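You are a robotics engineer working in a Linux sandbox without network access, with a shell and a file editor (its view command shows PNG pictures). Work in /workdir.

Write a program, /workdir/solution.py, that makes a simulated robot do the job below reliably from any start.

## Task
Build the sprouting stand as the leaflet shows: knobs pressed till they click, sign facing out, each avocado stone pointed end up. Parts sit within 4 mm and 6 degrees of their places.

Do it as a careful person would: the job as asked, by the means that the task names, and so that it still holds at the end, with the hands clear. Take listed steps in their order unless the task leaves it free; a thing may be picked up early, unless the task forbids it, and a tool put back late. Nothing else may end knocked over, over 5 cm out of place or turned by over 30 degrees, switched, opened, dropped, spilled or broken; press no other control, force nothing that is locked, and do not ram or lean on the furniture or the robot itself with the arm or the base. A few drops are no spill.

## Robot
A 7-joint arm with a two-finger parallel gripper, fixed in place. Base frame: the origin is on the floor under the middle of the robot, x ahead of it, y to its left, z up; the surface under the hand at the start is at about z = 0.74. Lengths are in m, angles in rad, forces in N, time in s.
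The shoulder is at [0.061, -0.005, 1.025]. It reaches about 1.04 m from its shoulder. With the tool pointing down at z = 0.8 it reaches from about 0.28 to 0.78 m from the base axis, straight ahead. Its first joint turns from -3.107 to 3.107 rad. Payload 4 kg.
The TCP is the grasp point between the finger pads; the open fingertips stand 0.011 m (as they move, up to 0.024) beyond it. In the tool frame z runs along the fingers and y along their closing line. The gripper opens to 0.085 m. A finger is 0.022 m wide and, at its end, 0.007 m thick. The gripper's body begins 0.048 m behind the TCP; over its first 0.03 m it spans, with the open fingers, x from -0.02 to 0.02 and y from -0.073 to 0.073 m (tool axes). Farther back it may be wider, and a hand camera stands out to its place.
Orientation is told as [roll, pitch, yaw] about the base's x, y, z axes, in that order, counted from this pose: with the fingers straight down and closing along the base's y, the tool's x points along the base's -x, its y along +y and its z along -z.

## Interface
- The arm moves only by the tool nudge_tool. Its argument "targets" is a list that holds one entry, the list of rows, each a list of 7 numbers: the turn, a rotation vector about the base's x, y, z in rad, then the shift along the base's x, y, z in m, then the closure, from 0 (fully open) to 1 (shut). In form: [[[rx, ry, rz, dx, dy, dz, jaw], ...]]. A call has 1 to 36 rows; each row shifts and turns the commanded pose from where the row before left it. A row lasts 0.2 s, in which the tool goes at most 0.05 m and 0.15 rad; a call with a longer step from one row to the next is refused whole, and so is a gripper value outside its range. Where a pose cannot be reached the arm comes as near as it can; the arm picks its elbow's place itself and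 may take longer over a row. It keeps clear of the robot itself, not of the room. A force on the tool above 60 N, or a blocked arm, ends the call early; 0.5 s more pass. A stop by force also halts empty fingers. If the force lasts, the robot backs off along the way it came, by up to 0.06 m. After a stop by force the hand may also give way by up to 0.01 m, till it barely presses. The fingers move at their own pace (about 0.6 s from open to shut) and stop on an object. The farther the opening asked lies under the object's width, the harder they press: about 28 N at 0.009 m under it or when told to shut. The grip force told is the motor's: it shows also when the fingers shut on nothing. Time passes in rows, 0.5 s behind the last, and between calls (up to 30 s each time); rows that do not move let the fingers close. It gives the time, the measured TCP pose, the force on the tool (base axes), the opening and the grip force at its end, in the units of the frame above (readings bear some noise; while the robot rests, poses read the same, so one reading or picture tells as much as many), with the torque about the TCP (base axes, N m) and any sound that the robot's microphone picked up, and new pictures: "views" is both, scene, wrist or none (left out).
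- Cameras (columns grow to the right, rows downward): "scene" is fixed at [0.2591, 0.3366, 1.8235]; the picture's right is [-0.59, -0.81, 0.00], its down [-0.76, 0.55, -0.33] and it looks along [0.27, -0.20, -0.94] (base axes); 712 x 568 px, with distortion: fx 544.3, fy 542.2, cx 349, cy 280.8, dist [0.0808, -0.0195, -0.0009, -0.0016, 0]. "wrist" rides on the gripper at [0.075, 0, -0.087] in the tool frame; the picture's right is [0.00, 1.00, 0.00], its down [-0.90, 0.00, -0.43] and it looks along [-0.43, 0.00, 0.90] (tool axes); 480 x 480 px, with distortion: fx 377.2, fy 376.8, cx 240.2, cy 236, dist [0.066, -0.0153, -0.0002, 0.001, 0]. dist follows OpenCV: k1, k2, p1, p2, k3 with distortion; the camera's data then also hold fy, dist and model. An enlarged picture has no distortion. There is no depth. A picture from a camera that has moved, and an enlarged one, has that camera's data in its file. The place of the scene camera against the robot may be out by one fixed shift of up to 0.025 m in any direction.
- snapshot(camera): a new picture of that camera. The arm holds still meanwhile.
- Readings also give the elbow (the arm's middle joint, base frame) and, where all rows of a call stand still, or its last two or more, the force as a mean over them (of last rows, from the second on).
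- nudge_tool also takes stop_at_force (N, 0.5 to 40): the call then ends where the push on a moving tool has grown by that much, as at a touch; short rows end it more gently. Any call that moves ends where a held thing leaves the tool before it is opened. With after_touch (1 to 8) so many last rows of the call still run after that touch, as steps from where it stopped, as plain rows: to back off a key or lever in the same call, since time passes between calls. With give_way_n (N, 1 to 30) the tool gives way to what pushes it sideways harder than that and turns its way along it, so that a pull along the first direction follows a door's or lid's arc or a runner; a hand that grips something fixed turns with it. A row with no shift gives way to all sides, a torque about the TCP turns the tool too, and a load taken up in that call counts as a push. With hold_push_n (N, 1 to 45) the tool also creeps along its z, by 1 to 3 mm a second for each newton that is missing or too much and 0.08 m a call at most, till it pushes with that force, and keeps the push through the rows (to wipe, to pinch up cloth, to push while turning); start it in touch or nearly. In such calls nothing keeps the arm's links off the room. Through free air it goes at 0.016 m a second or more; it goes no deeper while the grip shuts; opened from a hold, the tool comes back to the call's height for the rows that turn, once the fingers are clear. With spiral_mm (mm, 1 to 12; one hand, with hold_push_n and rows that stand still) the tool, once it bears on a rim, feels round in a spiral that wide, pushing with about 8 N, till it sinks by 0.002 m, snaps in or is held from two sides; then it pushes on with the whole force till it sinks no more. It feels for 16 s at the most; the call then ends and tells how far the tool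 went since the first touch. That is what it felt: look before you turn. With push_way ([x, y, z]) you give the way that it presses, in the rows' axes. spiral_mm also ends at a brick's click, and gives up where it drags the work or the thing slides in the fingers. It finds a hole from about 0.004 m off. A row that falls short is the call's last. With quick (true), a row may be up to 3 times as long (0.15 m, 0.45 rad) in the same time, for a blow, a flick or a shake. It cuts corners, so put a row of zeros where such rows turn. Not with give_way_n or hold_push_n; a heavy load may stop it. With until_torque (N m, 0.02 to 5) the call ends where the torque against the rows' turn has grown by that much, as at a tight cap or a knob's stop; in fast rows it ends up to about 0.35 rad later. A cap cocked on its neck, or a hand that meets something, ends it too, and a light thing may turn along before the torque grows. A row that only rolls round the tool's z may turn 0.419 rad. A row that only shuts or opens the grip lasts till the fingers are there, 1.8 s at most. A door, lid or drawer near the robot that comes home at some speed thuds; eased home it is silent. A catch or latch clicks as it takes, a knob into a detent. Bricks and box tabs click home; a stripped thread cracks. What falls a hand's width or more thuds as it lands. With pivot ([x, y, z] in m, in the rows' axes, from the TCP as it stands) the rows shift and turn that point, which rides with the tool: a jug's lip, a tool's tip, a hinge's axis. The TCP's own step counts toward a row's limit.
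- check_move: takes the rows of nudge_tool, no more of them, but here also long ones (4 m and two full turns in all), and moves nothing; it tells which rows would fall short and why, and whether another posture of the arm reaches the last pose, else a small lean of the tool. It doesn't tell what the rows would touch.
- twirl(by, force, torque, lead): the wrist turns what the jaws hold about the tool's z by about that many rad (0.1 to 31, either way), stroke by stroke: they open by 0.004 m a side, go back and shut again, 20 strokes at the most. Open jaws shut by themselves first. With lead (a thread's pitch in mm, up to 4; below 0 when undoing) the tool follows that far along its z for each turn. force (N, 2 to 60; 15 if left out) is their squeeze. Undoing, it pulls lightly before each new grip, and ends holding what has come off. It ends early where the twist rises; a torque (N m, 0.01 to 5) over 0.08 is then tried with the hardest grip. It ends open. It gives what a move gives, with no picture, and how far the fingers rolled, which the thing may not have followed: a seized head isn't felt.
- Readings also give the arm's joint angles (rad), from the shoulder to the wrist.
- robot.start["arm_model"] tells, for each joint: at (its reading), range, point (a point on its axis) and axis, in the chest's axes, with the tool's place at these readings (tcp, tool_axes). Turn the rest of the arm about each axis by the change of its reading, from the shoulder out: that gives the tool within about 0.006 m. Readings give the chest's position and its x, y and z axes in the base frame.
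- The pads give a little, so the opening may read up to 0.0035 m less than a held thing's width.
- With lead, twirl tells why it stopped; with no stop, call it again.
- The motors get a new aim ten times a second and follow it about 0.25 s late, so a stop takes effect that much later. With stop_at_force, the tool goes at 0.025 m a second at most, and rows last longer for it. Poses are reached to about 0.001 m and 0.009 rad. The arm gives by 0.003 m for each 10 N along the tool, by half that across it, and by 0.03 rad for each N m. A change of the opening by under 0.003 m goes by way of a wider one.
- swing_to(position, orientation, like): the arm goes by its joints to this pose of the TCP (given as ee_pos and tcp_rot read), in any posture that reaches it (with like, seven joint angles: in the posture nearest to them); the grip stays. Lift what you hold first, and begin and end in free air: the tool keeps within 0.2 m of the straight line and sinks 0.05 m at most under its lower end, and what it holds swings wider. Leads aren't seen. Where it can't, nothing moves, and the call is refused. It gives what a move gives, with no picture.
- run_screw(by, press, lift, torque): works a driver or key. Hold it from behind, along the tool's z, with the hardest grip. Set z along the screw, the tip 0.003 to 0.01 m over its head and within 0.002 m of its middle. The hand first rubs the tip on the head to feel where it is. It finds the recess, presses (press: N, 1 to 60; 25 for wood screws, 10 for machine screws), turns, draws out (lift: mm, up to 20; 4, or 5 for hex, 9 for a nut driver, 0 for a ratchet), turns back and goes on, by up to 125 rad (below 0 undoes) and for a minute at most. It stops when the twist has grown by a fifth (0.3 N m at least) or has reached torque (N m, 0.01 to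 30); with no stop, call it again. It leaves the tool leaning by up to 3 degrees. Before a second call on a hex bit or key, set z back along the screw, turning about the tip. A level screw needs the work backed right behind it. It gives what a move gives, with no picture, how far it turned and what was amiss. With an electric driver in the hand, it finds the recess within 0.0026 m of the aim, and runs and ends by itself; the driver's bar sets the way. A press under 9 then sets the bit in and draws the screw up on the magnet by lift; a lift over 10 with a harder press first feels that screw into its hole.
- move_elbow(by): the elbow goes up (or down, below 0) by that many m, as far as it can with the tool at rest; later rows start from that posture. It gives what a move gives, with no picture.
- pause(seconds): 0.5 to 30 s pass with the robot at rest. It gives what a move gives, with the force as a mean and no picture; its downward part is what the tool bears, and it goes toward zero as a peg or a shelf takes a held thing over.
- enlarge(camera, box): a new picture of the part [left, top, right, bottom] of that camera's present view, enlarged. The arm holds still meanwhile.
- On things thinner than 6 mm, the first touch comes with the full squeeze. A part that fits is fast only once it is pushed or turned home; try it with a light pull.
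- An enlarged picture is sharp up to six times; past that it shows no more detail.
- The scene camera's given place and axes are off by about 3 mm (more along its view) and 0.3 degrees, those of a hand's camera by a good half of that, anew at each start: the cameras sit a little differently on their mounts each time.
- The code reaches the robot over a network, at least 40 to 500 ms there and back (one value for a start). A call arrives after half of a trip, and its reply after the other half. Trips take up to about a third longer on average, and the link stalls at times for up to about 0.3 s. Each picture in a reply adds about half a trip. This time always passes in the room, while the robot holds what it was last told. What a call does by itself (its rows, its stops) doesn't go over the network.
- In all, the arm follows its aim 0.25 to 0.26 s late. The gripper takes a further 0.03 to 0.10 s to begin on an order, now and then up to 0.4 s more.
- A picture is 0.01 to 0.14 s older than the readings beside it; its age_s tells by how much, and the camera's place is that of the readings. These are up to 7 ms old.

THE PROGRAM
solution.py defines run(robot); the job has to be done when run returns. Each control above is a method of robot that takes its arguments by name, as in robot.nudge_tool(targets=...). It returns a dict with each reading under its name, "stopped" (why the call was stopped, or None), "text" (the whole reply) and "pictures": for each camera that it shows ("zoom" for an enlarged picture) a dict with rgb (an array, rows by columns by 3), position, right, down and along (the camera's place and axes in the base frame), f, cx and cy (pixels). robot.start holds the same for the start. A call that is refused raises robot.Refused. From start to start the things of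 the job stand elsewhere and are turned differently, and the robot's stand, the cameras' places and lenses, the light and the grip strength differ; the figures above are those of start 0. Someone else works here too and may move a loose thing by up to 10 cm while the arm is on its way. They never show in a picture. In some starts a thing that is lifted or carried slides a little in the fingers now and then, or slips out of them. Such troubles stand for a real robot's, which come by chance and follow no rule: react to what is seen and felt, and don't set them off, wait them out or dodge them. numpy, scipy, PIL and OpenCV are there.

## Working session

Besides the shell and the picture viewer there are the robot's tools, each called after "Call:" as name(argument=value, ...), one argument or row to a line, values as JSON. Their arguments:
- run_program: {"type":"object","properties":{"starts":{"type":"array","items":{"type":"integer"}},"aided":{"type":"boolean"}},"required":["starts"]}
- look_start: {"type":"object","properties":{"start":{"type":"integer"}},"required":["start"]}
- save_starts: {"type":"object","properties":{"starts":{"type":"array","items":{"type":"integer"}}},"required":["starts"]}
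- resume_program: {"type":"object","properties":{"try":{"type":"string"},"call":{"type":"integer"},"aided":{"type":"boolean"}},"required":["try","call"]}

Start 0 reads:
clock: 0.0
ee_pos: [0.4913, -0.0445, 1.0942]
tcp_rot: [0.0, 0.0, 0.0]
wrist_force: [-0.2, -1.4, -0.3]
ft_torque: [0.0, 0.01, 0.02]
grip_width: 0.0852
grasp_force: 0.0
joint angles: [0.281, 0.305, 0.553, 1.374, -0.159, 1.506, -2.88]
elbow: [0.1872, 0.0331, 1.4244]
chest position: [-0.0, 0.0001, 1.0248]
chest axes: [[1.0, 0.0004, 0.0], [-0.0004, 1.0, 0.0], [0.0, 0.0, 1.0]]
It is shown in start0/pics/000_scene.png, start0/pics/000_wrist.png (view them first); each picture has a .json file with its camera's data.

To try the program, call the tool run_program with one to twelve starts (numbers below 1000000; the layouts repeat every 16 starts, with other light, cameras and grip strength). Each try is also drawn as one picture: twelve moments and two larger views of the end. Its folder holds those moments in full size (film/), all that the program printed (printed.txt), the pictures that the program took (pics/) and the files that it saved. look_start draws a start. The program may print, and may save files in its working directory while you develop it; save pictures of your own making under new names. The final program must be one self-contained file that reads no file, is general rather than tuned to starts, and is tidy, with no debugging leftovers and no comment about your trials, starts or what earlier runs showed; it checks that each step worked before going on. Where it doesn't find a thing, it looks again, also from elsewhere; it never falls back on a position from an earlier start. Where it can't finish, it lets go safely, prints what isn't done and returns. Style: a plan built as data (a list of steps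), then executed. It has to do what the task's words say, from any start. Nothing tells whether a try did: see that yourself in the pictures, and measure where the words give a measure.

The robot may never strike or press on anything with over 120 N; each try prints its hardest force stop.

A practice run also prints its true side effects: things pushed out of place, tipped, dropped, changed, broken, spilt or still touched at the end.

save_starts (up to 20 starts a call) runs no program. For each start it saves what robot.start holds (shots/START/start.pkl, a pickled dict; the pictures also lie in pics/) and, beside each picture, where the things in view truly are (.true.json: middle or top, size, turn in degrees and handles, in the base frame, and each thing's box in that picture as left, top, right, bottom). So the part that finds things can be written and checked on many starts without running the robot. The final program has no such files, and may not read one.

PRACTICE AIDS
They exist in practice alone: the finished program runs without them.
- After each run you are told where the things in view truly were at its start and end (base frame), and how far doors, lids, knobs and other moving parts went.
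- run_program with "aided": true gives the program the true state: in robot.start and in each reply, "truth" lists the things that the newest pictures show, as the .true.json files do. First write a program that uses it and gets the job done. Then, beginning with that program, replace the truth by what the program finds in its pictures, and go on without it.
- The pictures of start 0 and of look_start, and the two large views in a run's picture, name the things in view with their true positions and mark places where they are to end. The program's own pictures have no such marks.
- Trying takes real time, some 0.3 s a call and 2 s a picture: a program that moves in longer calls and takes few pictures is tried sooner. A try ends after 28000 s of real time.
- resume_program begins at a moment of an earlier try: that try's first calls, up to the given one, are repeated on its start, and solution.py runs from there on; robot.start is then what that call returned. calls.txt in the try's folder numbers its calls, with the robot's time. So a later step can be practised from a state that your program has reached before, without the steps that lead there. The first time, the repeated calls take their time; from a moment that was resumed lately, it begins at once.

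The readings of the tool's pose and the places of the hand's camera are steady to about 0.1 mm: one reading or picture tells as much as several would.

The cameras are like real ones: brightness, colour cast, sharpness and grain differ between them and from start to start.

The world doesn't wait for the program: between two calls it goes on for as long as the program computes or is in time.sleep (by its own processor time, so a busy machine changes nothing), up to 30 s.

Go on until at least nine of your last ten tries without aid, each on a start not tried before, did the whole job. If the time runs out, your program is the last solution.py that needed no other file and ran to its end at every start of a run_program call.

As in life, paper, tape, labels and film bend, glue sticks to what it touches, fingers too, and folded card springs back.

```bash
cd /workdir; ls -laR . | head -50; cat start0/pics/*.json; nproc; free -g
```

```text
.:
total 16
drwxr-xr-x  4 agent agent 4096 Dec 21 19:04 .
drwxr-xr-x 22 root  root  4096 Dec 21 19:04 ..
drwxr-xr-x  2 agent agent 4096 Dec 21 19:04 pics
drwxr-xr-x  3 agent agent 4096 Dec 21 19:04 start0

./pics:
total 8
drwxr-xr-x 2 agent agent 4096 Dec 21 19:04 .
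drwxr-xr-x 4 agent agent 4096 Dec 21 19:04 ..

./start0:
total 12
drwxr-xr-x 3 agent agent 4096 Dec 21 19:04 .
drwxr-xr-x 4 agent agent 4096 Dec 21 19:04 ..
drwxr-xr-x 2 agent agent 4096 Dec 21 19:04 pics

./start0/pics:
total 876
drwxr-xr-x 2 agent agent   4096 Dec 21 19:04 .
drwxr-xr-x 3 agent agent   4096 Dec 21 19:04 ..
-rw-r--r-- 1 agent agent    277 Jan  1  1970 000_scene.json
-rw-r--r-- 1 agent agent 589085 Jan  1  1970 000_scene.png
-rw-r--r-- 1 agent agent    274 Jan  1  1970 000_wrist.json
-rw-r--r-- 1 agent agent 290571 Jan  1  1970 000_wrist.png
{"position": [0.2591, 0.3366, 1.8235], "right": [-0.5875, -0.8093, 0.0], "down": [-0.7632, 0.554, -0.3325], "along": [0.269, -0.1953, -0.9431], "f": 544.3, "cx": 349.0, "cy": 280.8, "fy": 542.2, "dist": [0.0808, -0.0195, -0.0009, -0.0016, 0], "model": "radial", "age_s": 0.024}{"position": [0.4164, -0.0436, 1.1814], "right": [-0.0015, 1.0, -0.0003], "down": [0.9023, 0.0015, 0.4313], "along": [0.4313, 0.0003, -0.9023], "f": 377.2, "cx": 240.2, "cy": 236.0, "fy": 376.8, "dist": [0.066, -0.0153, -0.0002, 0.001, 0], "model": "radial", "age_s": 0.023}2
               total        used        free      shared  buff/cache   available
Mem:               3           0           3           0           0           3
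Swap:              0           0           0
```

View /workdir/start0/pics/000_scene.png

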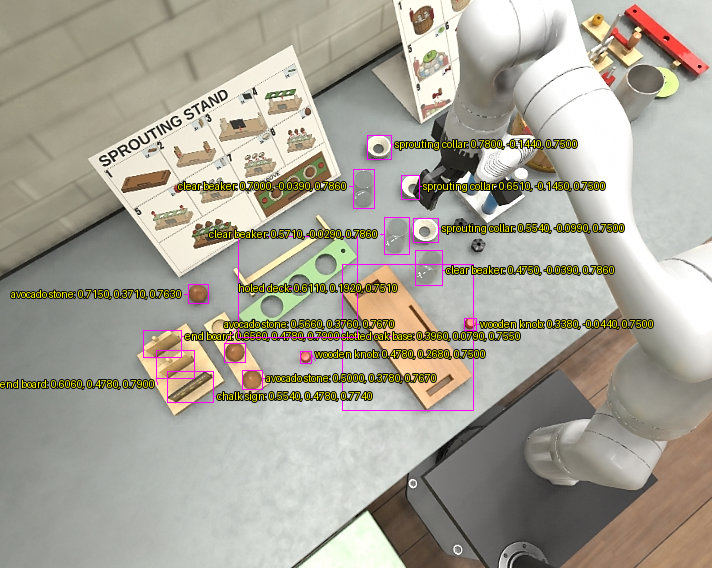

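View /workdir/start0/pics/000_wrist.png

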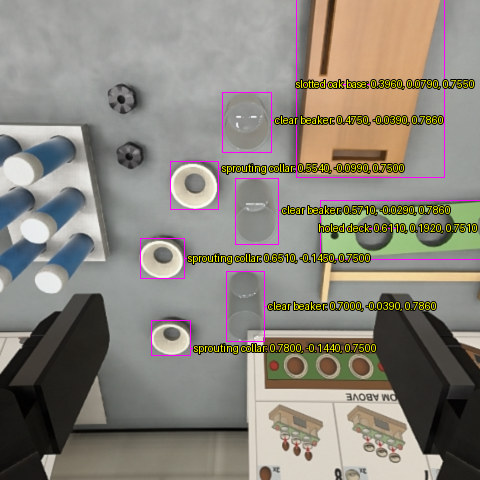

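Call:
save_starts(
  starts=[0,1,2,3,4,5,6,7,8,9,10,11,12,13,14,15],
)

```text
shots/0: start.pkl, pics/000_scene.true.json, pics/000_wrist.true.json
shots/1: start.pkl, pics/000_scene.true.json, pics/000_wrist.true.json
shots/2: start.pkl, pics/000_scene.true.json, pics/000_wrist.true.json
shots/3: start.pkl, pics/000_scene.true.json, pics/000_wrist.true.json
shots/4: start.pkl, pics/000_scene.true.json, pics/000_wrist.true.json
shots/5: start.pkl, pics/000_scene.true.json, pics/000_wrist.true.json
shots/6: start.pkl, pics/000_scene.true.json, pics/000_wrist.true.json
shots/7: start.pkl, pics/000_scene.true.json, pics/000_wrist.true.json
shots/8: start.pkl, pics/000_scene.true.json, pics/000_wrist.true.json
shots/9: start.pkl, pics/000_scene.true.json, pics/000_wrist.true.json
shots/10: start.pkl, pics/000_scene.true.json, pics/000_wrist.true.json
shots/11: start.pkl, pics/000_scene.true.json, pics/000_wrist.true.json
shots/12: start.pkl, pics/000_scene.true.json, pics/000_wrist.true.json
shots/13: start.pkl, pics/000_scene.true.json, pics/000_wrist.true.json
shots/14: start.pkl, pics/000_scene.true.json, pics/000_wrist.true.json
shots/15: start.pkl, pics/000_scene.true.json, pics/000_wrist.true.json
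```

```bash
cd /workdir; cat > solution.py <<'E'
import pickle
def run(robot):
    s=robot.start
    print({k:v for k,v in s.items() if k!='pictures'})
    r=robot.enlarge(camera='scene',box=[80,40,350,280])
    print(r['text'])
    r=robot.enlarge(camera='scene',box=[100,110,220,230])
    r=robot.enlarge(camera='scene',box=[200,50,320,170])
    r=robot.enlarge(camera='scene',box=[220,130,340,250])
    r=robot.enlarge(camera='scene',box=[140,170,260,290])
    r=robot.enlarge(camera='scene',box=[130,290,280,430])
    r=robot.enlarge(camera='scene',box=[220,200,370,340])
    r=robot.enlarge(camera='scene',box=[330,260,490,420])
    r=robot.enlarge(camera='scene',box=[340,130,490,290])
    print({k:v for k,v in r['pictures']['zoom'].items() if k!='rgb'})
E
```

```text
(no output)
```

Call:
run_program(
  starts=[0],
  aided=true,
)

```text
start 0: the program ran to its end; ended at 2 s after 9 calls; force stops 0; side effects: none; picture: runs/002_start0/film.png
truly, at the start (base frame, m): slotted oak base middle [0.396, 0.079, 0.755], turned -1.0 degrees; end board middle [0.606, 0.478, 0.79], turned 0.0 degrees; end board middle [0.656, 0.478, 0.79], turned 0.0 degrees; chalk sign middle [0.554, 0.478, 0.774], turned -90.0 degrees; holed deck middle [0.611, 0.192, 0.751], turned -86.0 degrees; clear beaker middle [0.475, -0.039, 0.786], turned -83.0 degrees; sprouting collar middle [0.554, -0.099, 0.75], turned -90.0 degrees; avocado stone middle [0.5, 0.378, 0.767], turned -92.0 degrees; clear beaker middle [0.571, -0.029, 0.786], turned -94.0 degrees; sprouting collar middle [0.651, -0.145, 0.75], turned -63.0 degrees; avocado stone middle [0.566, 0.376, 0.767], turned -92.0 degrees; clear beaker middle [0.7, -0.039, 0.786], turned 88.0 degrees; sprouting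 collar middle [0.78, -0.144, 0.75], turned 32.0 degrees; avocado stone middle [0.715, 0.371, 0.763], turned -7.0 degrees; wooden knob middle [0.338, -0.044, 0.75], turned -61.0 degrees; wooden knob middle [0.478, 0.268, 0.75], turned -72.0 degrees
truly, at the end (base frame, m): slotted oak base middle [0.396, 0.079, 0.755], turned -1.0 degrees; end board middle [0.606, 0.478, 0.79], turned 0.0 degrees; end board middle [0.656, 0.478, 0.79], turned 0.0 degrees; chalk sign middle [0.554, 0.478, 0.774], turned -90.0 degrees; holed deck middle [0.611, 0.192, 0.751], turned -86.0 degrees; clear beaker middle [0.475, -0.039, 0.786], turned -83.0 degrees; sprouting collar middle [0.554, -0.099, 0.75], turned -90.0 degrees; avocado stone middle [0.5, 0.378, 0.767], turned -92.0 degrees; clear beaker middle [0.571, -0.029, 0.786], turned -94.0 degrees; sprouting collar middle [0.651, -0.145, 0.75], turned -63.0 degrees; avocado stone middle [0.566, 0.376, 0.767], turned -92.0 degrees; clear beaker middle [0.7, -0.039, 0.786], turned 88.0 degrees; sprouting collar middle [0.78, -0.144, 0.75], turned 32.0 degrees; avocado stone middle [0.715, 0.371, 0.763], turned -7.0 degrees; wooden knob middle [0.338, -0.044, 0.75], turned -61.0 degrees; wooden knob middle [0.478, 0.268, 0.75], turned -72.0 degrees
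', 'centre': [0.554, -0.099, 0.75], 'size': [0.054, 0.054, 0.02], 'yaw': -90.0, 'tilt': 0, 'foot_top_z': [0.74, 0.76]}, {'name': 'avocado stone', 'centre': [0.5, 0.378, 0.767], 'size': [0.038, 0.038, 0.046], 'yaw': -92.0, 'tilt': 0, 'foot_top_z': [0.744, 0.791]}, {'name': 'clear beaker', 'centre': [0.571, -0.029, 0.786], 'size': [0.044, 0.044, 0.092], 'yaw': -94.0, 'tilt': 0, 'foot_top_z': [0.74, 0.832]}, {'name': 'sprouting collar', 'centre': [0.651, -0.145, 0.75], 'size': [0.054, 0.054, 0.02], 'yaw': -63.0, 'tilt': 0, 'foot_top_z': [0.74, 0.76]}, {'name': 'avocado stone', 'centre': [0.566, 0.376, 0.767], 'size': [0.038, 0.038, 0.046], 'yaw': -92.0, 'tilt': 0, 'foot_top_z': [0.744, 0.791]}, {'name': 'clear beaker', 'centre': [0.7, -0.039, 0.786], 'size': [0.044, 0.044, 0.092], 'yaw': 88.0, 'tilt': 0, 'foot_top_z': [0.74, 0.832]}, {'name': 'sprouting collar', 'centre': [0.78, -0.144, 0.75], 'size': [0.054, 0.054, 0.02], 'yaw': 32.0, 'tilt': 0, 'foot_top_z': [0.74, 0.76]}, {'name': 'avocado stone', 'centre': [0.715, 0.371, 0.763], 'size': [0.038, 0.038, 0.046], 'yaw': -7.0, 'tilt': 0, 'foot_top_z': [0.74, 0.787]}, {'name': 'wooden knob', 'centre': [0.338, -0.044, 0.75], 'size': [0.022, 0.022, 0.021], 'yaw': -61.0, 'tilt': 0, 'foot_top_z': [0.74, 0.761]}, {'name': 'wooden knob', 'centre': [0.478, 0.268, 0.75], 'size': [0.022, 0.022, 0.021], 'yaw': -72.0, 'tilt': 0, 'foot_top_z': [0.74, 0.761]}], 'arm_model': {'at': [0.28117, 0.30596, 0.55275, 1.37427, -0.15917, 1.50552, -2.87997], 'range': [[-3.05433, 3.05433], [-2.19911, 2.19911], [-3.05433, 3.05433], [0.03491, 2.53073], [-3.05433, 3.05433], [-2.04204, 2.04204], [-3.05433, 3.05433]], 'point': [[0.06, 0.0, -0.1284], [0.0615, -0.0052, 0.0], [0.1241, 0.0063, 0.2006], [0.1866, 0.03, 0.4002], [0.3891, -0.0176, 0.3856], [0.4912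, -0.0447, 0.3787], [0.4913, -0.0446, 0.2113]], 'axis': [[0.0, 0.0, 1.0], [-0.2774, 0.9608, 0.0], [-0.2893, -0.0835, -0.9536], [0.2449, 0.9566, -0.1581], [-0.9641, 0.2576, 0.0652], [0.2582, 0.9661, 0.0001], [-0.0001, -0.0001, 1.0]], 'slides': [False, False, False, False, False, False, False], 'tcp': [0.4913, -0.0446, 0.0692], 'tool_axes': [[-1.0, -0.0004, -0.0001], [-0.0004, 1.0, 0.0001], [0.0001, 0.0001, -1.0]]}}
2.41 times; it has an f, cx and cy of its own
{'position': array([0.2591, 0.3366, 1.8235]), 'right': array([-0.5875, -0.8093,  0.    ]), 'down': array([-0.7632,  0.554 , -0.3325]), 'along': array([ 0.269 , -0.1953, -0.9431]), 'f': 1947.3, 'cx': 120.7, 'cy': 537.7, 'age_s': 0.032}
```

```bash
cd /workdir; find runs | head -50; cat runs/002_start0/printed.txt | head -c 7000; echo; cat shots/0/pics/000_scene.true.json; cat runs/002_start0/calls.txt
```

```text
runs
runs/002_start0
runs/002_start0/film
runs/002_start0/film/01_0s.png
runs/002_start0/film/03_0s.png
runs/002_start0/film/07_2s.png
runs/002_start0/film/06_2s.png
runs/002_start0/film/09_2s.png
runs/002_start0/film/02_0s.png
runs/002_start0/film/00_0s.png
runs/002_start0/film/04_0s.png
runs/002_start0/film/05_0s.png
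runs/002_start0/film/10_2s.png
runs/002_start0/film/11_2s.png
runs/002_start0/film/08_2s.png
runs/002_start0/calls.txt
runs/002_start0/solution.py
runs/002_start0/printed.txt
runs/002_start0/pics
runs/002_start0/pics/007_zoom.json
runs/002_start0/pics/004_zoom.png
runs/002_start0/pics/008_zoom.png
runs/002_start0/pics/000_scene.png
runs/002_start0/pics/003_zoom.json
runs/002_start0/pics/005_zoom.png
runs/002_start0/pics/002_zoom.json
runs/002_start0/pics/000_wrist.json
runs/002_start0/pics/000_scene.json
runs/002_start0/pics/007_zoom.png
runs/002_start0/pics/008_zoom.json
runs/002_start0/pics/009_zoom.png
runs/002_start0/pics/000_wrist.png
runs/002_start0/pics/001_zoom.png
runs/002_start0/pics/001_zoom.json
runs/002_start0/pics/006_zoom.json
runs/002_start0/pics/006_zoom.png
runs/002_start0/pics/004_zoom.json
runs/002_start0/pics/003_zoom.png
runs/002_start0/pics/009_zoom.json
runs/002_start0/pics/002_zoom.png
runs/002_start0/pics/005_zoom.json
runs/002_start0/film.png
{'stopped': None, 'text': 'clock: 0.0\nee_pos: [0.4913, -0.0445, 1.0942]\ntcp_rot: [0.0, 0.0, 0.0]\nwrist_force: [-0.2, -1.4, -0.3]\nft_torque: [0.0, 0.01, 0.02]\ngrip_width: 0.0852\ngrasp_force: 0.0\njoint angles: [0.281, 0.305, 0.553, 1.374, -0.159, 1.506, -2.88]\nelbow: [0.1872, 0.0331, 1.4244]\nchest position: [-0.0, 0.0001, 1.0248]\nchest axes: [[1.0, 0.0004, 0.0], [-0.0004, 1.0, 0.0], [0.0, 0.0, 1.0]]', 'clock': 0.0, 'ee_pos': [0.4913, -0.0445, 1.0942], 'tcp_rot': [0.0, 0.0, 0.0], 'wrist_force': [-0.2, -1.4, -0.3], 'ft_torque': [0.0, 0.01, 0.02], 'grip_width': 0.0852, 'grasp_force': 0.0, 'joint angles': [0.281, 0.305, 0.553, 1.374, -0.159, 1.506, -2.88], 'elbow': [0.1872, 0.0331, 1.4244], 'chest position': [-0.0, 0.0001, 1.0248], 'chest axes': [[1.0, 0.0004, 0.0], [-0.0004, 1.0, 0.0], [0.0, 0.0, 1.0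]], 'truth': [{'name': 'slotted oak base', 'centre': [0.396, 0.079, 0.755], 'size': [0.284, 0.112, 0.03], 'yaw': -1.0, 'tilt': 0, 'foot_top_z': [0.74, 0.77]}, {'name': 'end board', 'centre': [0.606, 0.478, 0.79], 'size': [0.01, 0.056, 0.09], 'yaw': 0.0, 'tilt': 0, 'foot_top_z': [0.745, 0.835]}, {'name': 'end board', 'centre': [0.656, 0.478, 0.79], 'size': [0.01, 0.056, 0.09], 'yaw': 0.0, 'tilt': 0, 'foot_top_z': [0.745, 0.835]}, {'name': 'chalk sign', 'centre': [0.554, 0.478, 0.774], 'size': [0.08, 0.004, 0.058], 'yaw': -90.0, 'tilt': 0, 'foot_top_z': [0.745, 0.803]}, {'name': 'holed deck', 'centre': [0.611, 0.192, 0.751], 'size': [0.272, 0.058, 0.008], 'yaw': -86.0, 'tilt': 14, 'foot_top_z': [0.74, 0.762]}, {'name': 'clear beaker', 'centre': [0.475, -0.039, 0.786], 'size': [0.044, 0.044, 0.092], 'yaw': -83.0, 'tilt': 0, 'foot_top_z': [0.74, 0.832]}, {'name': 'sprouting collar', 'centre': [0.554, -0.099, 0.75], 'size': [0.054, 0.054, 0.02], 'yaw': -90.0, 'tilt': 0, 'foot_top_z': [0.74, 0.76]}, {'name': 'avocado stone', 'centre': [0.5, 0.378, 0.767], 'size': [0.038, 0.038, 0.046], 'yaw': -92.0, 'tilt': 0, 'foot_top_z': [0.744, 0.791]}, {'name': 'clear beaker', 'centre': [0.571, -0.029, 0.786], 'size': [0.044, 0.044, 0.092], 'yaw': -94.0, 'tilt': 0, 'foot_top_z': [0.74, 0.832]}, {'name': 'sprouting collar', 'centre': [0.651, -0.145, 0.75], 'size': [0.054, 0.054, 0.02], 'yaw': -63.0, 'tilt': 0, 'foot_top_z': [0.74, 0.76]}, {'name': 'avocado stone', 'centre': [0.566, 0.376, 0.767], 'size': [0.038, 0.038, 0.046], 'yaw': -92.0, 'tilt': 0, 'foot_top_z': [0.744, 0.791]}, {'name': 'clear beaker', 'centre': [0.7, -0.039, 0.786], 'size': [0.044, 0.044, 0.092], 'yaw': 88.0, 'tilt': 0, 'foot_top_z': [0.74, 0.832]}, {'name': 'sprouting collar', 'centre': [0.78, -0.144, 0.75], 'size':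 [0.054, 0.054, 0.02], 'yaw': 32.0, 'tilt': 0, 'foot_top_z': [0.74, 0.76]}, {'name': 'avocado stone', 'centre': [0.715, 0.371, 0.763], 'size': [0.038, 0.038, 0.046], 'yaw': -7.0, 'tilt': 0, 'foot_top_z': [0.74, 0.787]}, {'name': 'wooden knob', 'centre': [0.338, -0.044, 0.75], 'size': [0.022, 0.022, 0.021], 'yaw': -61.0, 'tilt': 0, 'foot_top_z': [0.74, 0.761]}, {'name': 'wooden knob', 'centre': [0.478, 0.268, 0.75], 'size': [0.022, 0.022, 0.021], 'yaw': -72.0, 'tilt': 0, 'foot_top_z': [0.74, 0.761]}], 'arm_model': {'at': [0.28117, 0.30596, 0.55275, 1.37427, -0.15917, 1.50552, -2.87997], 'range': [[-3.05433, 3.05433], [-2.19911, 2.19911], [-3.05433, 3.05433], [0.03491, 2.53073], [-3.05433, 3.05433], [-2.04204, 2.04204], [-3.05433, 3.05433]], 'point': [[0.06, 0.0, -0.1284], [0.0615, -0.0052, 0.0], [0.1241, 0.0063, 0.2006], [0.1866, 0.03, 0.4002], [0.3891, -0.0176, 0.3856], [0.4912, -0.0447, 0.3787], [0.4913, -0.0446, 0.2113]], 'axis': [[0.0, 0.0, 1.0], [-0.2774, 0.9608, 0.0], [-0.2893, -0.0835, -0.9536], [0.2449, 0.9566, -0.1581], [-0.9641, 0.2576, 0.0652], [0.2582, 0.9661, 0.0001], [-0.0001, -0.0001, 1.0]], 'slides': [False, False, False, False, False, False, False], 'tcp': [0.4913, -0.0446, 0.0692], 'tool_axes': [[-1.0, -0.0004, -0.0001], [-0.0004, 1.0, 0.0001], [0.0001, 0.0001, -1.0]]}}
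2.41 times; it has an f, cx and cy of its own
{'position': array([0.2591, 0.3366, 1.8235]), 'right': array([-0.5875, -0.8093,  0.    ]), 'down': array([-0.7632,  0.554 , -0.3325]), 'along': array([ 0.269 , -0.1953, -0.9431]), 'f': 1947.3, 'cx': 120.7, 'cy': 537.7, 'age_s': 0.032}

{"time_s": 0.0, "things": [{"name": "slotted oak base", "centre": [0.396, 0.079, 0.755], "size": [0.284, 0.112, 0.03], "yaw": -1.0, "tilt": 0, "foot_top_z": [0.74, 0.77], "box": [342, 264, 473, 410]}, {"name": "end board", "centre": [0.606, 0.478, 0.79], "size": [0.01, 0.056, 0.09], "yaw": 0.0, "tilt": 0, "foot_top_z": [0.745, 0.835], "box": [156, 350, 194, 378]}, {"name": "end board", "centre": [0.656, 0.478, 0.79], "size": [0.01, 0.056, 0.09], "yaw": 0.0, "tilt": 0, "foot_top_z": [0.745, 0.835], "box": [143, 330, 181, 357]}, {"name": "chalk sign", "centre": [0.554, 0.478, 0.774], "size": [0.08, 0.004, 0.058], "yaw": -90.0, "tilt": 0, "foot_top_z": [0.745, 0.803], "box": [167, 371, 213, 402]}, {"name": "holed deck", "centre": [0.611, 0.192, 0.751], "size": [0.272, 0.058, 0.008], "yaw": -86.0, "tilt": 14, "foot_top_z": [0.74, 0.762], "box": [238, 236, 357, 337]}, {"name": "clear beaker", "centre": [0.475, -0.039, 0.786], "size": [0.044, 0.044, 0.092], "yaw": -83.0, "tilt": 0, "foot_top_z": [0.74, 0.832], "box": [415, 250, 442, 285]}, {"name": "sprouting collar", "centre": [0.554, -0.099, 0.75], "size": [0.054, 0.054, 0.02], "yaw": -90.0, "tilt": 0, "foot_top_z": [0.74, 0.76], "box": [413, 218, 438, 242]}, {"name": "avocado stone", "centre": [0.5, 0.378, 0.767], "size": [0.038, 0.038, 0.046], "yaw": -92.0, "tilt": 0, "foot_top_z": [0.744, 0.791], "box": [242, 370, 262, 389]}, {"name": "clear beaker", "centre": [0.571, -0.029, 0.786], "size": [0.044, 0.044, 0.092], "yaw": -94.0, "tilt": 0, "foot_top_z":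 [0.74, 0.832], "box": [384, 217, 409, 254]}, {"name": "sprouting collar", "centre": [0.651, -0.145, 0.75], "size": [0.054, 0.054, 0.02], "yaw": -63.0, "tilt": 0, "foot_top_z": [0.74, 0.76], "box": [401, 175, 419, 199]}, {"name": "avocado stone", "centre": [0.566, 0.376, 0.767], "size": [0.038, 0.038, 0.046], "yaw": -92.0, "tilt": 0, "foot_top_z": [0.744, 0.791], "box": [224, 343, 245, 362]}, {"name": "clear beaker", "centre": [0.7, -0.039, 0.786], "size": [0.044, 0.044, 0.092], "yaw": 88.0, "tilt": 0, "foot_top_z": [0.74, 0.832], "box": [353, 169, 374, 208]}, {"name": "sprouting collar", "centre": [0.78, -0.144, 0.75], "size": [0.054, 0.054, 0.02], "yaw": 32.0, "tilt": 0, "foot_top_z": [0.74, 0.76], "box": [367, 135, 391, 159]}, {"name": "avocado stone", "centre": [0.715, 0.371, 0.763], "size": [0.038, 0.038, 0.046], "yaw": -7.0, "tilt": 0, "foot_top_z": [0.74, 0.787], "box": [188, 284, 208, 303]}, {"name": "wooden knob", "centre": [0.338, -0.044, 0.75], "size": [0.022, 0.022, 0.021], "yaw": -61.0, "tilt": 0, "foot_top_z": [0.74, 0.761], "box": [464, 318, 476, 330]}, {"name": "wooden knob", "centre": [0.478, 0.268, 0.75], "size": [0.022, 0.022, 0.021], "yaw": -72.0, "tilt": 0, "foot_top_z": [0.74, 0.761], "box": [300, 351, 311, 363]}]}1 0.1 s enlarge
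2 0.3 s enlarge
3 0.5 s enlarge
4 0.6 s enlarge
5 0.8 s enlarge
6 0.9 s enlarge
7 1.1 s enlarge
8 1.2 s enlarge
9 1.4 s enlarge
```

View /workdir/runs/002_start0/pics/001_zoom.png

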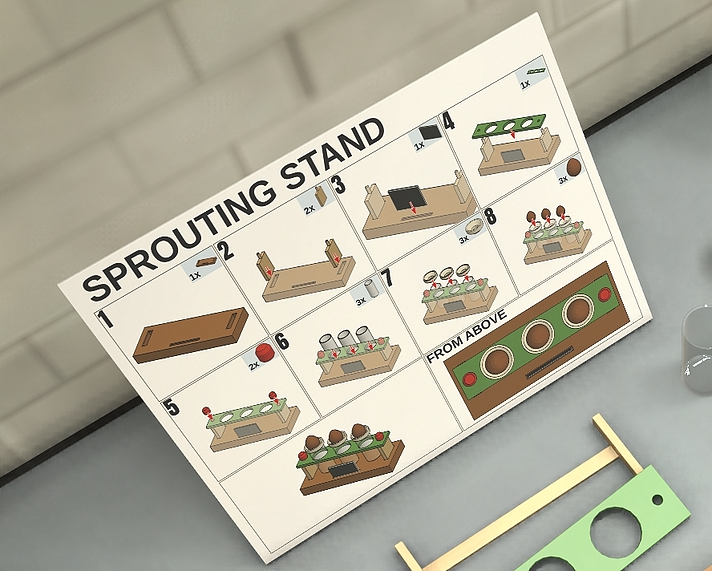

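View /workdir/runs/002_start0/pics/002_zoom.png

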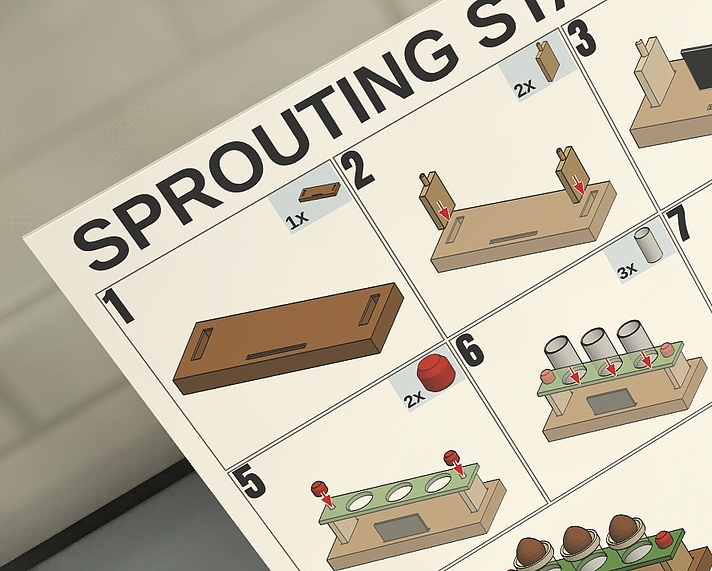

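View /workdir/runs/002_start0/pics/003_zoom.png

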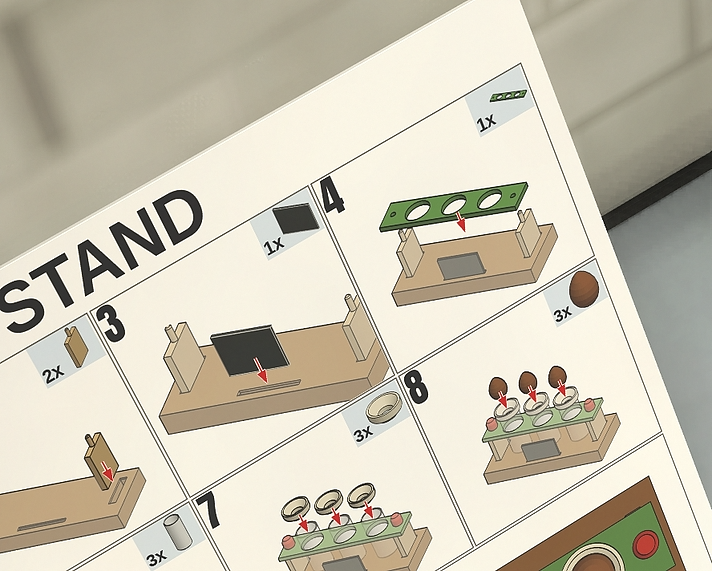

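View /workdir/runs/002_start0/pics/004_zoom.png

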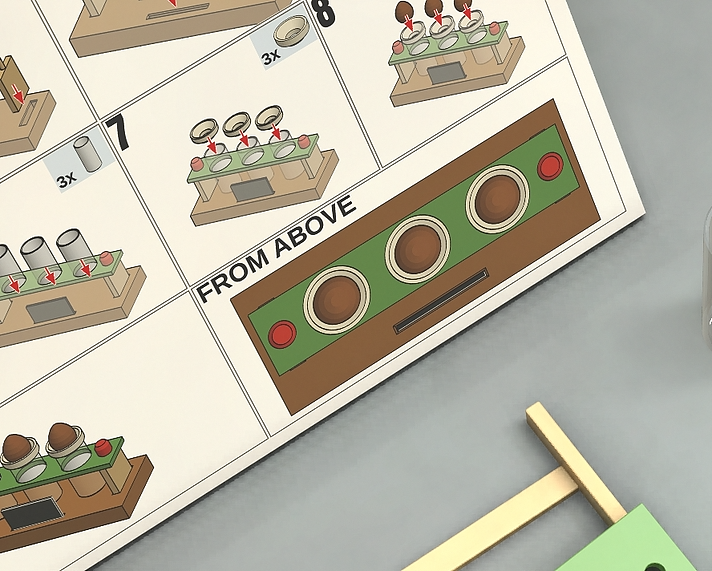

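View /workdir/runs/002_start0/pics/005_zoom.png

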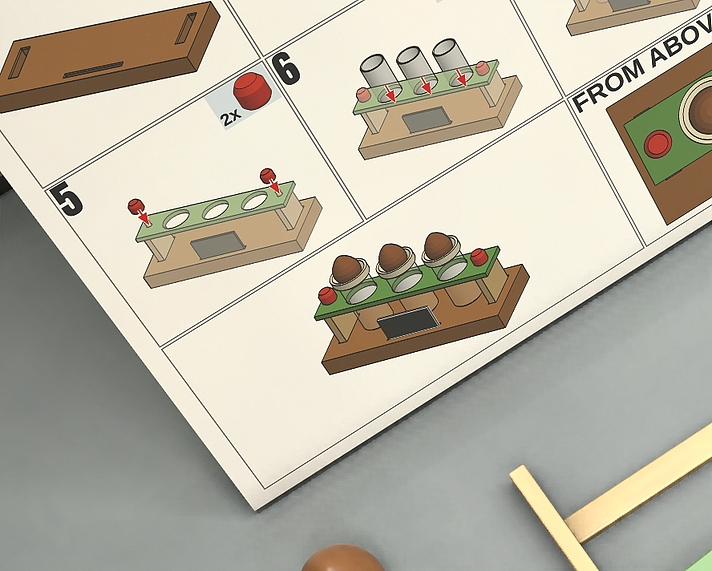

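View /workdir/runs/002_start0/pics/006_zoom.png

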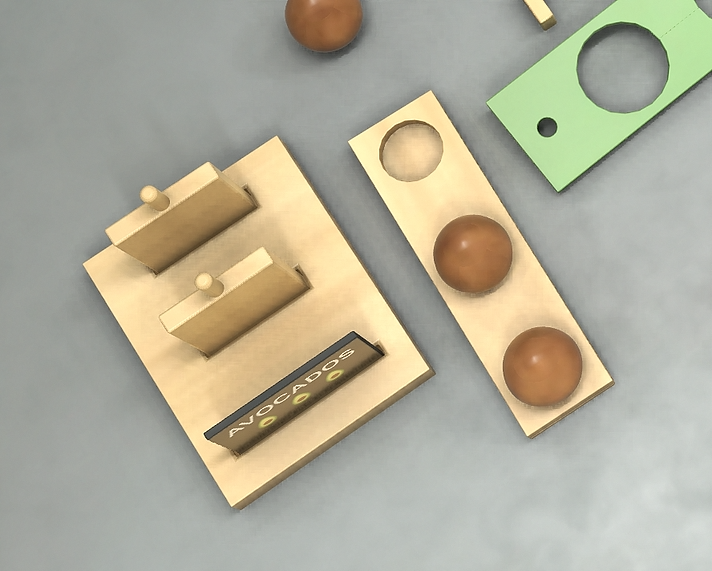

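View /workdir/runs/002_start0/pics/007_zoom.png

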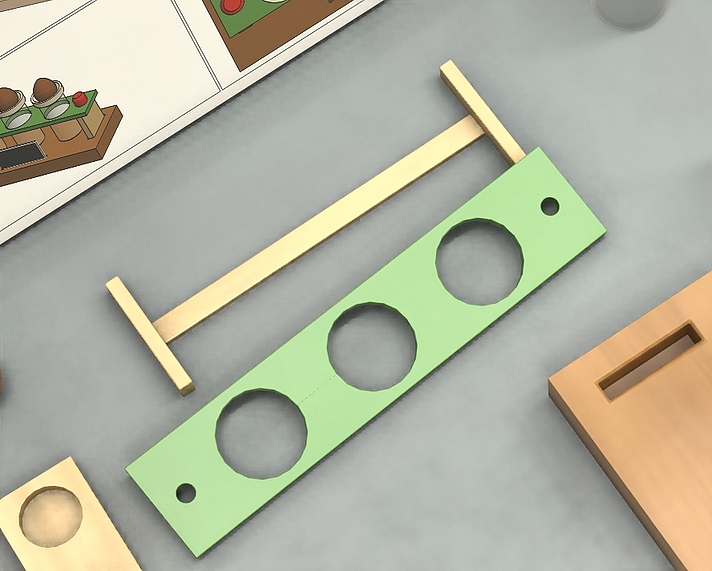

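View /workdir/runs/002_start0/pics/008_zoom.png

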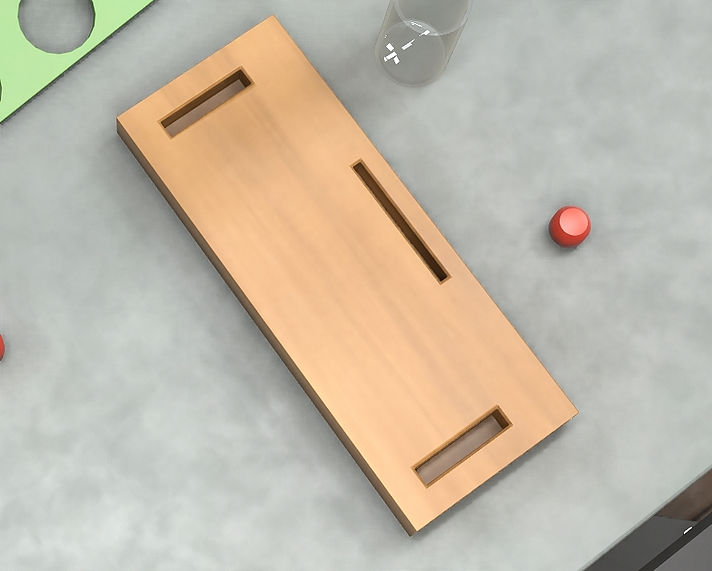

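View /workdir/runs/002_start0/pics/009_zoom.png

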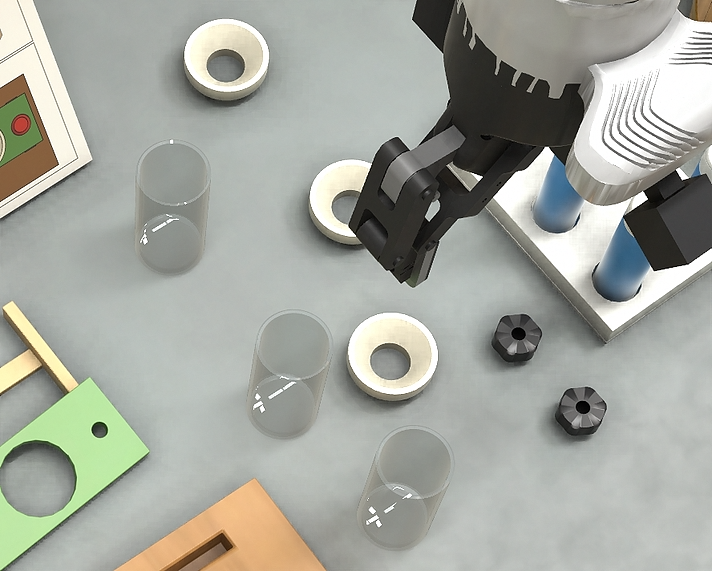

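View /workdir/runs/002_start0/film.png

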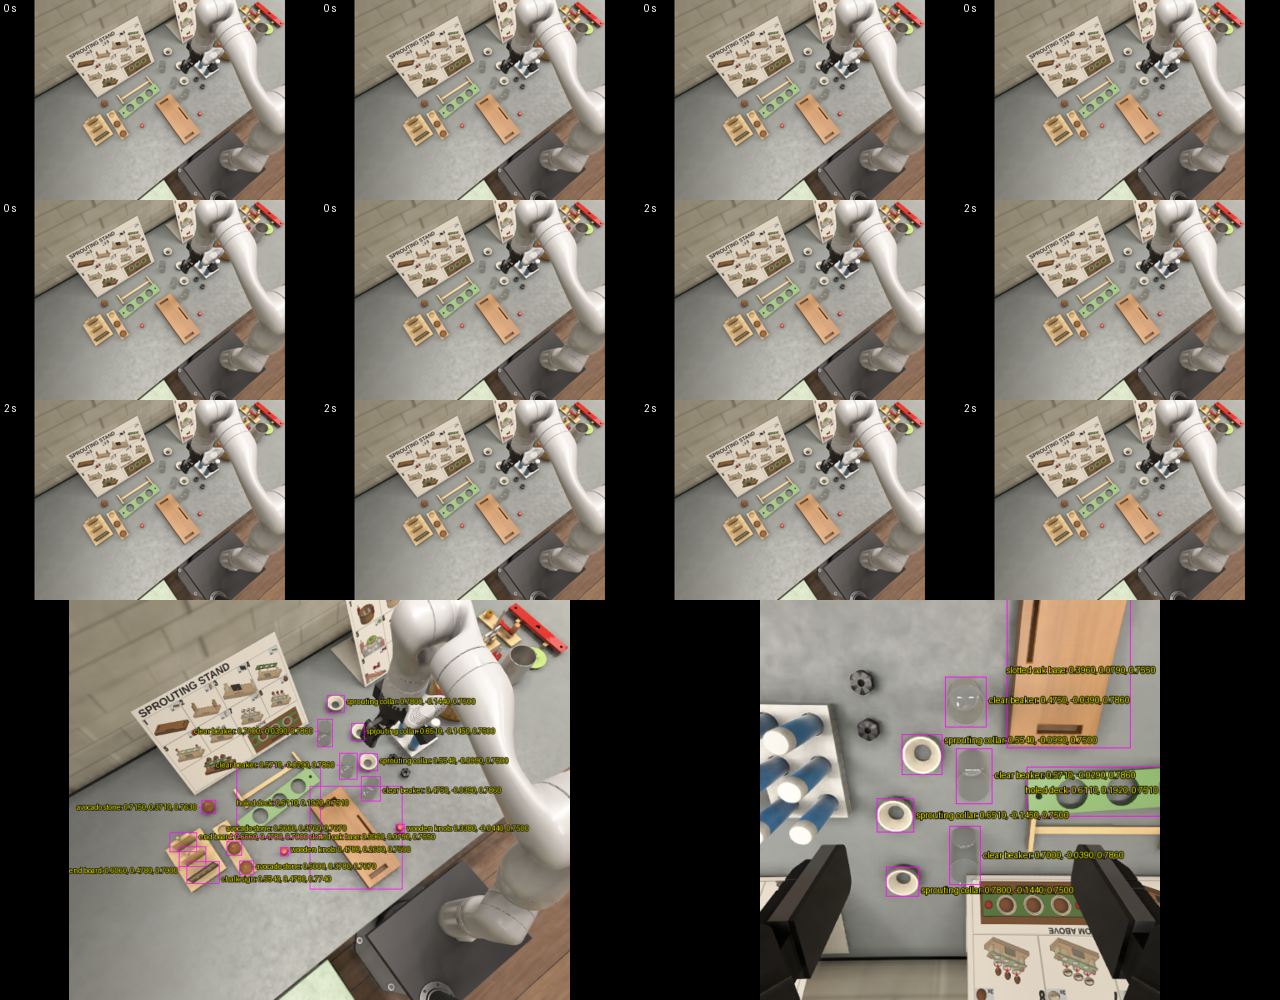

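```bash
cd /workdir; cat > tools_dump.py <<'E'
import pickle,json,sys,numpy as np,cv2
for s in range(16):
    d=pickle.load(open(f'shots/{s}/start.pkl','rb'))
    t=json.load(open(f'shots/{s}/pics/000_scene.true.json'))['things']
    print('START',s,d['ee_pos'],d['tcp_rot'],d['joint angles'],d['chest position'],d['pictures']['scene']['position'],d['pictures']['scene']['along'],d['pictures']['scene']['f'],d['pictures']['scene']['rgb'].shape,d['pictures']['wrist']['f'])
    for x in sorted(t,key=lambda x:x['name']):
        print('   ',x['name'][-8:],x['centre'],x['size'] if s==0 or 1 else '',x['yaw'],x['tilt'],x['foot_top_z'])
E
python3 tools_dump.py | cut -c1-250 | head -90
python3 - <<'E'
import pickle,numpy as np,cv2
for g in range(4):
    ims=[]
    for s in range(4*g,4*g+4):
        d=pickle.load(open(f'/workdir/shots/{s}/start.pkl','rb'))
        im=d['pictures']['scene']['rgb'][:,:,::-1].copy()
        cv2.putText(im,str(s),(10,30),0,1,(0,0,255),2)
        ims.append(im)
    cv2.imwrite(f'/workdir/pics/m{g}.png',np.vstack([np.hstack(ims[:2]),np.hstack(ims[2:])]))
print(d['pictures']['wrist'].keys())
E
```

```text
START 0 [0.4913, -0.0445, 1.0942] [0.0, 0.0, 0.0] [0.281, 0.305, 0.553, 1.374, -0.159, 1.506, -2.88] [-0.0, 0.0001, 1.0248] [0.2591 0.3366 1.8235] [ 0.269  -0.1953 -0.9431] 544.3 (568, 712, 3) 377.2
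    do stone [0.5, 0.378, 0.767] [0.038, 0.038, 0.046] -92.0 0 [0.744, 0.791]
    do stone [0.566, 0.376, 0.767] [0.038, 0.038, 0.046] -92.0 0 [0.744, 0.791]
    do stone [0.715, 0.371, 0.763] [0.038, 0.038, 0.046] -7.0 0 [0.74, 0.787]
    alk sign [0.554, 0.478, 0.774] [0.08, 0.004, 0.058] -90.0 0 [0.745, 0.803]
    r beaker [0.475, -0.039, 0.786] [0.044, 0.044, 0.092] -83.0 0 [0.74, 0.832]
    r beaker [0.571, -0.029, 0.786] [0.044, 0.044, 0.092] -94.0 0 [0.74, 0.832]
    r beaker [0.7, -0.039, 0.786] [0.044, 0.044, 0.092] 88.0 0 [0.74, 0.832]
    nd board [0.606, 0.478, 0.79] [0.01, 0.056, 0.09] 0.0 0 [0.745, 0.835]
    nd board [0.656, 0.478, 0.79] [0.01, 0.056, 0.09] 0.0 0 [0.745, 0.835]
    led deck [0.611, 0.192, 0.751] [0.272, 0.058, 0.008] -86.0 14 [0.74, 0.762]
    oak base [0.396, 0.079, 0.755] [0.284, 0.112, 0.03] -1.0 0 [0.74, 0.77]
    g collar [0.554, -0.099, 0.75] [0.054, 0.054, 0.02] -90.0 0 [0.74, 0.76]
    g collar [0.651, -0.145, 0.75] [0.054, 0.054, 0.02] -63.0 0 [0.74, 0.76]
    g collar [0.78, -0.144, 0.75] [0.054, 0.054, 0.02] 32.0 0 [0.74, 0.76]
    den knob [0.338, -0.044, 0.75] [0.022, 0.022, 0.021] -61.0 0 [0.74, 0.761]
    den knob [0.478, 0.268, 0.75] [0.022, 0.022, 0.021] -72.0 0 [0.74, 0.761]
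START 1 [0.46, 0.0078, 1.0382] [0.0, 0.0, 0.0] [-0.822, 0.824, -1.707, 1.588, 0.817, 1.656, 2.286] [-0.0, 0.0001, 1.025] [ 0.1929 -0.132   2.1352] [ 0.2865  0.1859 -0.9399] 762.8 (568, 712, 3) 377.2
    do stone [0.47, 0.306, 0.763] [0.038, 0.038, 0.046] -53.0 0 [0.74, 0.787]
    do stone [0.629, 0.321, 0.767] [0.038, 0.038, 0.046] -86.0 0 [0.744, 0.791]
    do stone [0.747, 0.392, 0.763] [0.038, 0.038, 0.046] -84.0 0 [0.74, 0.787]
    alk sign [0.556, 0.429, 0.774] [0.08, 0.004, 0.058] -92.0 0 [0.745, 0.803]
    r beaker [0.384, -0.034, 0.786] [0.044, 0.044, 0.092] 111.0 0 [0.74, 0.832]
    r beaker [0.599, -0.031, 0.786] [0.044, 0.044, 0.092] -57.0 0 [0.74, 0.832]
    r beaker [0.702, -0.084, 0.786] [0.044, 0.044, 0.092] 14.0 0 [0.74, 0.832]
    nd board [0.608, 0.428, 0.79] [0.01, 0.056, 0.09] -2.0 0 [0.745, 0.835]
    nd board [0.658, 0.426, 0.79] [0.01, 0.056, 0.09] -2.0 0 [0.745, 0.835]
    led deck [0.735, 0.128, 0.758] [0.272, 0.058, 0.008] -89.0 0 [0.754, 0.762]
    oak base [0.467, 0.156, 0.755] [0.284, 0.112, 0.03] -167.0 0 [0.74, 0.77]
    g collar [0.592, -0.139, 0.75] [0.054, 0.054, 0.02] -88.0 0 [0.74, 0.76]
    g collar [0.741, -0.199, 0.75] [0.054, 0.054, 0.02] -167.0 0 [0.74, 0.76]
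    g collar [0.884, -0.178, 0.75] [0.054, 0.054, 0.02] -32.0 0 [0.74, 0.76]
    den knob [0.508, -0.017, 0.75] [0.022, 0.022, 0.021] 116.0 0 [0.74, 0.761]
    den knob [0.451, 0.013, 0.75] [0.022, 0.022, 0.021] -98.0 0 [0.74, 0.761]
START 2 [0.3534, 0.2938, 1.075] [0.001, 0.0, 0.0] [0.73, 0.253, -0.07, 1.471, 0.016, 1.417, 2.342] [-0.0002, 0.0, 1.0248] [0.3209 0.3411 1.7979] [ 0.1151 -0.0314 -0.9929] 533.9 (568, 712, 3) 377.2
    do stone [0.394, 0.46, 0.763] [0.038, 0.038, 0.046] 6.0 0 [0.74, 0.787]
    do stone [0.57, 0.48, 0.767] [0.038, 0.038, 0.046] -90.0 0 [0.744, 0.791]
    do stone [0.699, 0.597, 0.763] [0.038, 0.038, 0.046] -2.0 0 [0.74, 0.787]
    alk sign [0.415, 0.639, 0.774] [0.08, 0.004, 0.058] -123.0 0 [0.745, 0.803]
    r beaker [0.329, 0.155, 0.786] [0.044, 0.044, 0.092] 172.0 0 [0.74, 0.832]
    r beaker [0.708, 0.082, 0.786] [0.044, 0.044, 0.092] -72.0 0 [0.74, 0.832]
    r beaker [0.437, 0.068, 0.786] [0.044, 0.044, 0.092] 130.0 0 [0.74, 0.832]
    nd board [0.459, 0.61, 0.79] [0.01, 0.056, 0.09] -33.0 0 [0.745, 0.835]
    nd board [0.501, 0.583, 0.79] [0.01, 0.056, 0.09] -33.0 0 [0.745, 0.835]
    led deck [0.677, 0.287, 0.758] [0.272, 0.058, 0.008] -95.0 0 [0.754, 0.762]
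    oak base [0.553, 0.292, 0.755] [0.284, 0.112, 0.03] -92.0 0 [0.74, 0.77]
    g collar [0.404, 0.273, 0.75] [0.054, 0.054, 0.02] -6.0 0 [0.74, 0.76]
    g collar [0.604, 0.066, 0.75] [0.054, 0.054, 0.02] -13.0 0 [0.74, 0.76]
    g collar [0.598, -0.029, 0.75] [0.054, 0.054, 0.02] 75.0 0 [0.74, 0.76]
    den knob [0.42, 0.394, 0.75] [0.022, 0.022, 0.021] -136.0 0 [0.74, 0.761]
    den knob [0.513, 0.07, 0.75] [0.022, 0.022, 0.021] -174.0 0 [0.74, 0.761]
START 3 [0.4484, -0.1616, 1.0906] [0.0, 0.0, 0.002] [-0.009, 0.272, 0.532, 1.428, -0.136, 1.48, -2.604] [0.0, -0.0001, 1.0248] [-0.0136  0.4084  2.1457] [ 0.3781 -0.1594 -0.9119] 762.8 (568, 712, 3) 377.2
    do stone [0.33, 0.368, 0.763] [0.038, 0.038, 0.046] 8.0 0 [0.74, 0.787]
    do stone [0.639, 0.403, 0.767] [0.038, 0.038, 0.046] -77.0 0 [0.744, 0.791]
    do stone [0.693, 0.542, 0.763] [0.038, 0.038, 0.046] -44.0 0 [0.74, 0.787]
    alk sign [0.509, 0.519, 0.774] [0.08, 0.004, 0.058] -89.0 0 [0.745, 0.803]
    r beaker [0.62, -0.098, 0.786] [0.044, 0.044, 0.092] 153.0 0 [0.74, 0.832]
    r beaker [0.808, -0.187, 0.786] [0.044, 0.044, 0.092] -37.0 0 [0.74, 0.832]
    r beaker [0.768, -0.069, 0.786] [0.044, 0.044, 0.092] 87.0 0 [0.74, 0.832]
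    nd board [0.561, 0.52, 0.79] [0.01, 0.056, 0.09] 1.0 0 [0.745, 0.835]
    nd board [0.611, 0.521, 0.79] [0.01, 0.056, 0.09] 1.0 0 [0.745, 0.835]
    led deck [0.701, 0.109, 0.758] [0.272, 0.058, 0.008] -96.0 0 [0.754, 0.762]
    oak base [0.49, 0.185, 0.755] [0.284, 0.112, 0.03] -135.0 0 [0.74, 0.77]
    g collar [0.539, -0.064, 0.75] [0.054, 0.054, 0.02] 157.0 0 [0.74, 0.76]
    g collar [0.337, -0.023, 0.75] [0.054, 0.054, 0.02] -2.0 0 [0.74, 0.76]
    g collar [0.685, -0.172, 0.75] [0.054, 0.054, 0.02] -88.0 0 [0.74, 0.76]
    den knob [0.3, 0.095, 0.75] [0.022, 0.022, 0.021] 98.0 0 [0.74, 0.761]
    den knob [0.431, -0.003, 0.75] [0.022, 0.022, 0.021] 55.0 0 [0.74, 0.761]
START 4 [0.3324, 0.2766, 1.0849] [0.0, 0.0, 0.0] [0.702, 0.188, -0.108, 1.524, 0.021, 1.429, 2.33] [0.0001, 0.0001, 1.0247] [0.3075 0.0244 1.8089] [ 0.203   0.1617 -0.9657] 571.7 (568, 712, 3) 377.2
    do stone [0.467, 0.38, 0.767] [0.038, 0.038, 0.046] -93.0 0 [0.744, 0.791]
    do stone [0.533, 0.376, 0.767] [0.038, 0.038, 0.046] -93.0 0 [0.744, 0.791]
    do stone [0.669, 0.387, 0.763] [0.038, 0.038, 0.046] 46.0 0 [0.74, 0.787]
    alk sign [0.508, 0.51, 0.774] [0.08, 0.004, 0.058] -76.0 0 [0.745, 0.803]
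    r beaker [0.533, -0.096, 0.786] [0.044, 0.044, 0.092] 142.0 0 [0.74, 0.832]
    r beaker [0.619, -0.016, 0.786] [0.044, 0.044, 0.092] -55.0 0 [0.74, 0.832]
    r beaker [0.74, -0.214, 0.786] [0.044, 0.044, 0.092] 87.0 0 [0.74, 0.832]
    nd board [0.558, 0.523, 0.79] [0.01, 0.056, 0.09] 14.0 0 [0.745, 0.835]
    nd board [0.607, 0.535, 0.79] [0.01, 0.056, 0.09] 14.0 0 [0.745, 0.835]
    led deck [0.685, 0.175, 0.758] [0.272, 0.058, 0.008] -90.0 0 [0.754, 0.762]
    oak base [0.415, 0.165, 0.755] [0.284, 0.112, 0.03] -60.0 0 [0.74, 0.77]
    g collar [0.9, -0.074, 0.75] [0.054, 0.054, 0.02] 103.0 0 [0.74, 0.76]
    g collar [0.715, -0.044, 0.75] [0.054, 0.054, 0.02] 94.0 0 [0.74, 0.76]
    g collar [0.578, 0.117, 0.75] [0.054, 0.054, 0.02] 93.0 0 [0.74, 0.76]
    den knob [0.319, -0.068, 0.75] [0.022, 0.022, 0.021] -135.0 0 [0.74, 0.761]
    den knob [0.535, -0.017, 0.75] [0.022, 0.022, 0.021] 5.0 0 [0.74, 0.761]
START 5 [0.4596, 0.0159, 1.0708] [0.0, 0.0, 0.0] [-0.812, 0.714, -1.635, 1.504, 0.716, 1.662, 2.377] [0.0, -0.0, 1.0247] [0.2225 0.2827 1.8131] [ 0.3088 -0.0405 -0.9503] 707.7 (568, 712, 3) 377.2
    do stone [0.482, 0.412, 0.767] [0.038, 0.038, 0.046] -89.0 0 [0.744, 0.791]
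    do stone [0.548, 0.413, 0.767] [0.038, 0.038, 0.046] -89.0 0 [0.744, 0.791]
    do stone [0.708, 0.45, 0.763] [0.038, 0.038, 0.046] -171.0 0 [0.74, 0.787]
    alk sign [0.518, 0.556, 0.774] [0.08, 0.004, 0.058] -111.0 0 [0.745, 0.803]
dict_keys(['position', 'right', 'down', 'along', 'f', 'cx', 'cy', 'fy', 'dist', 'model', 'age_s', 'rgb'])
```

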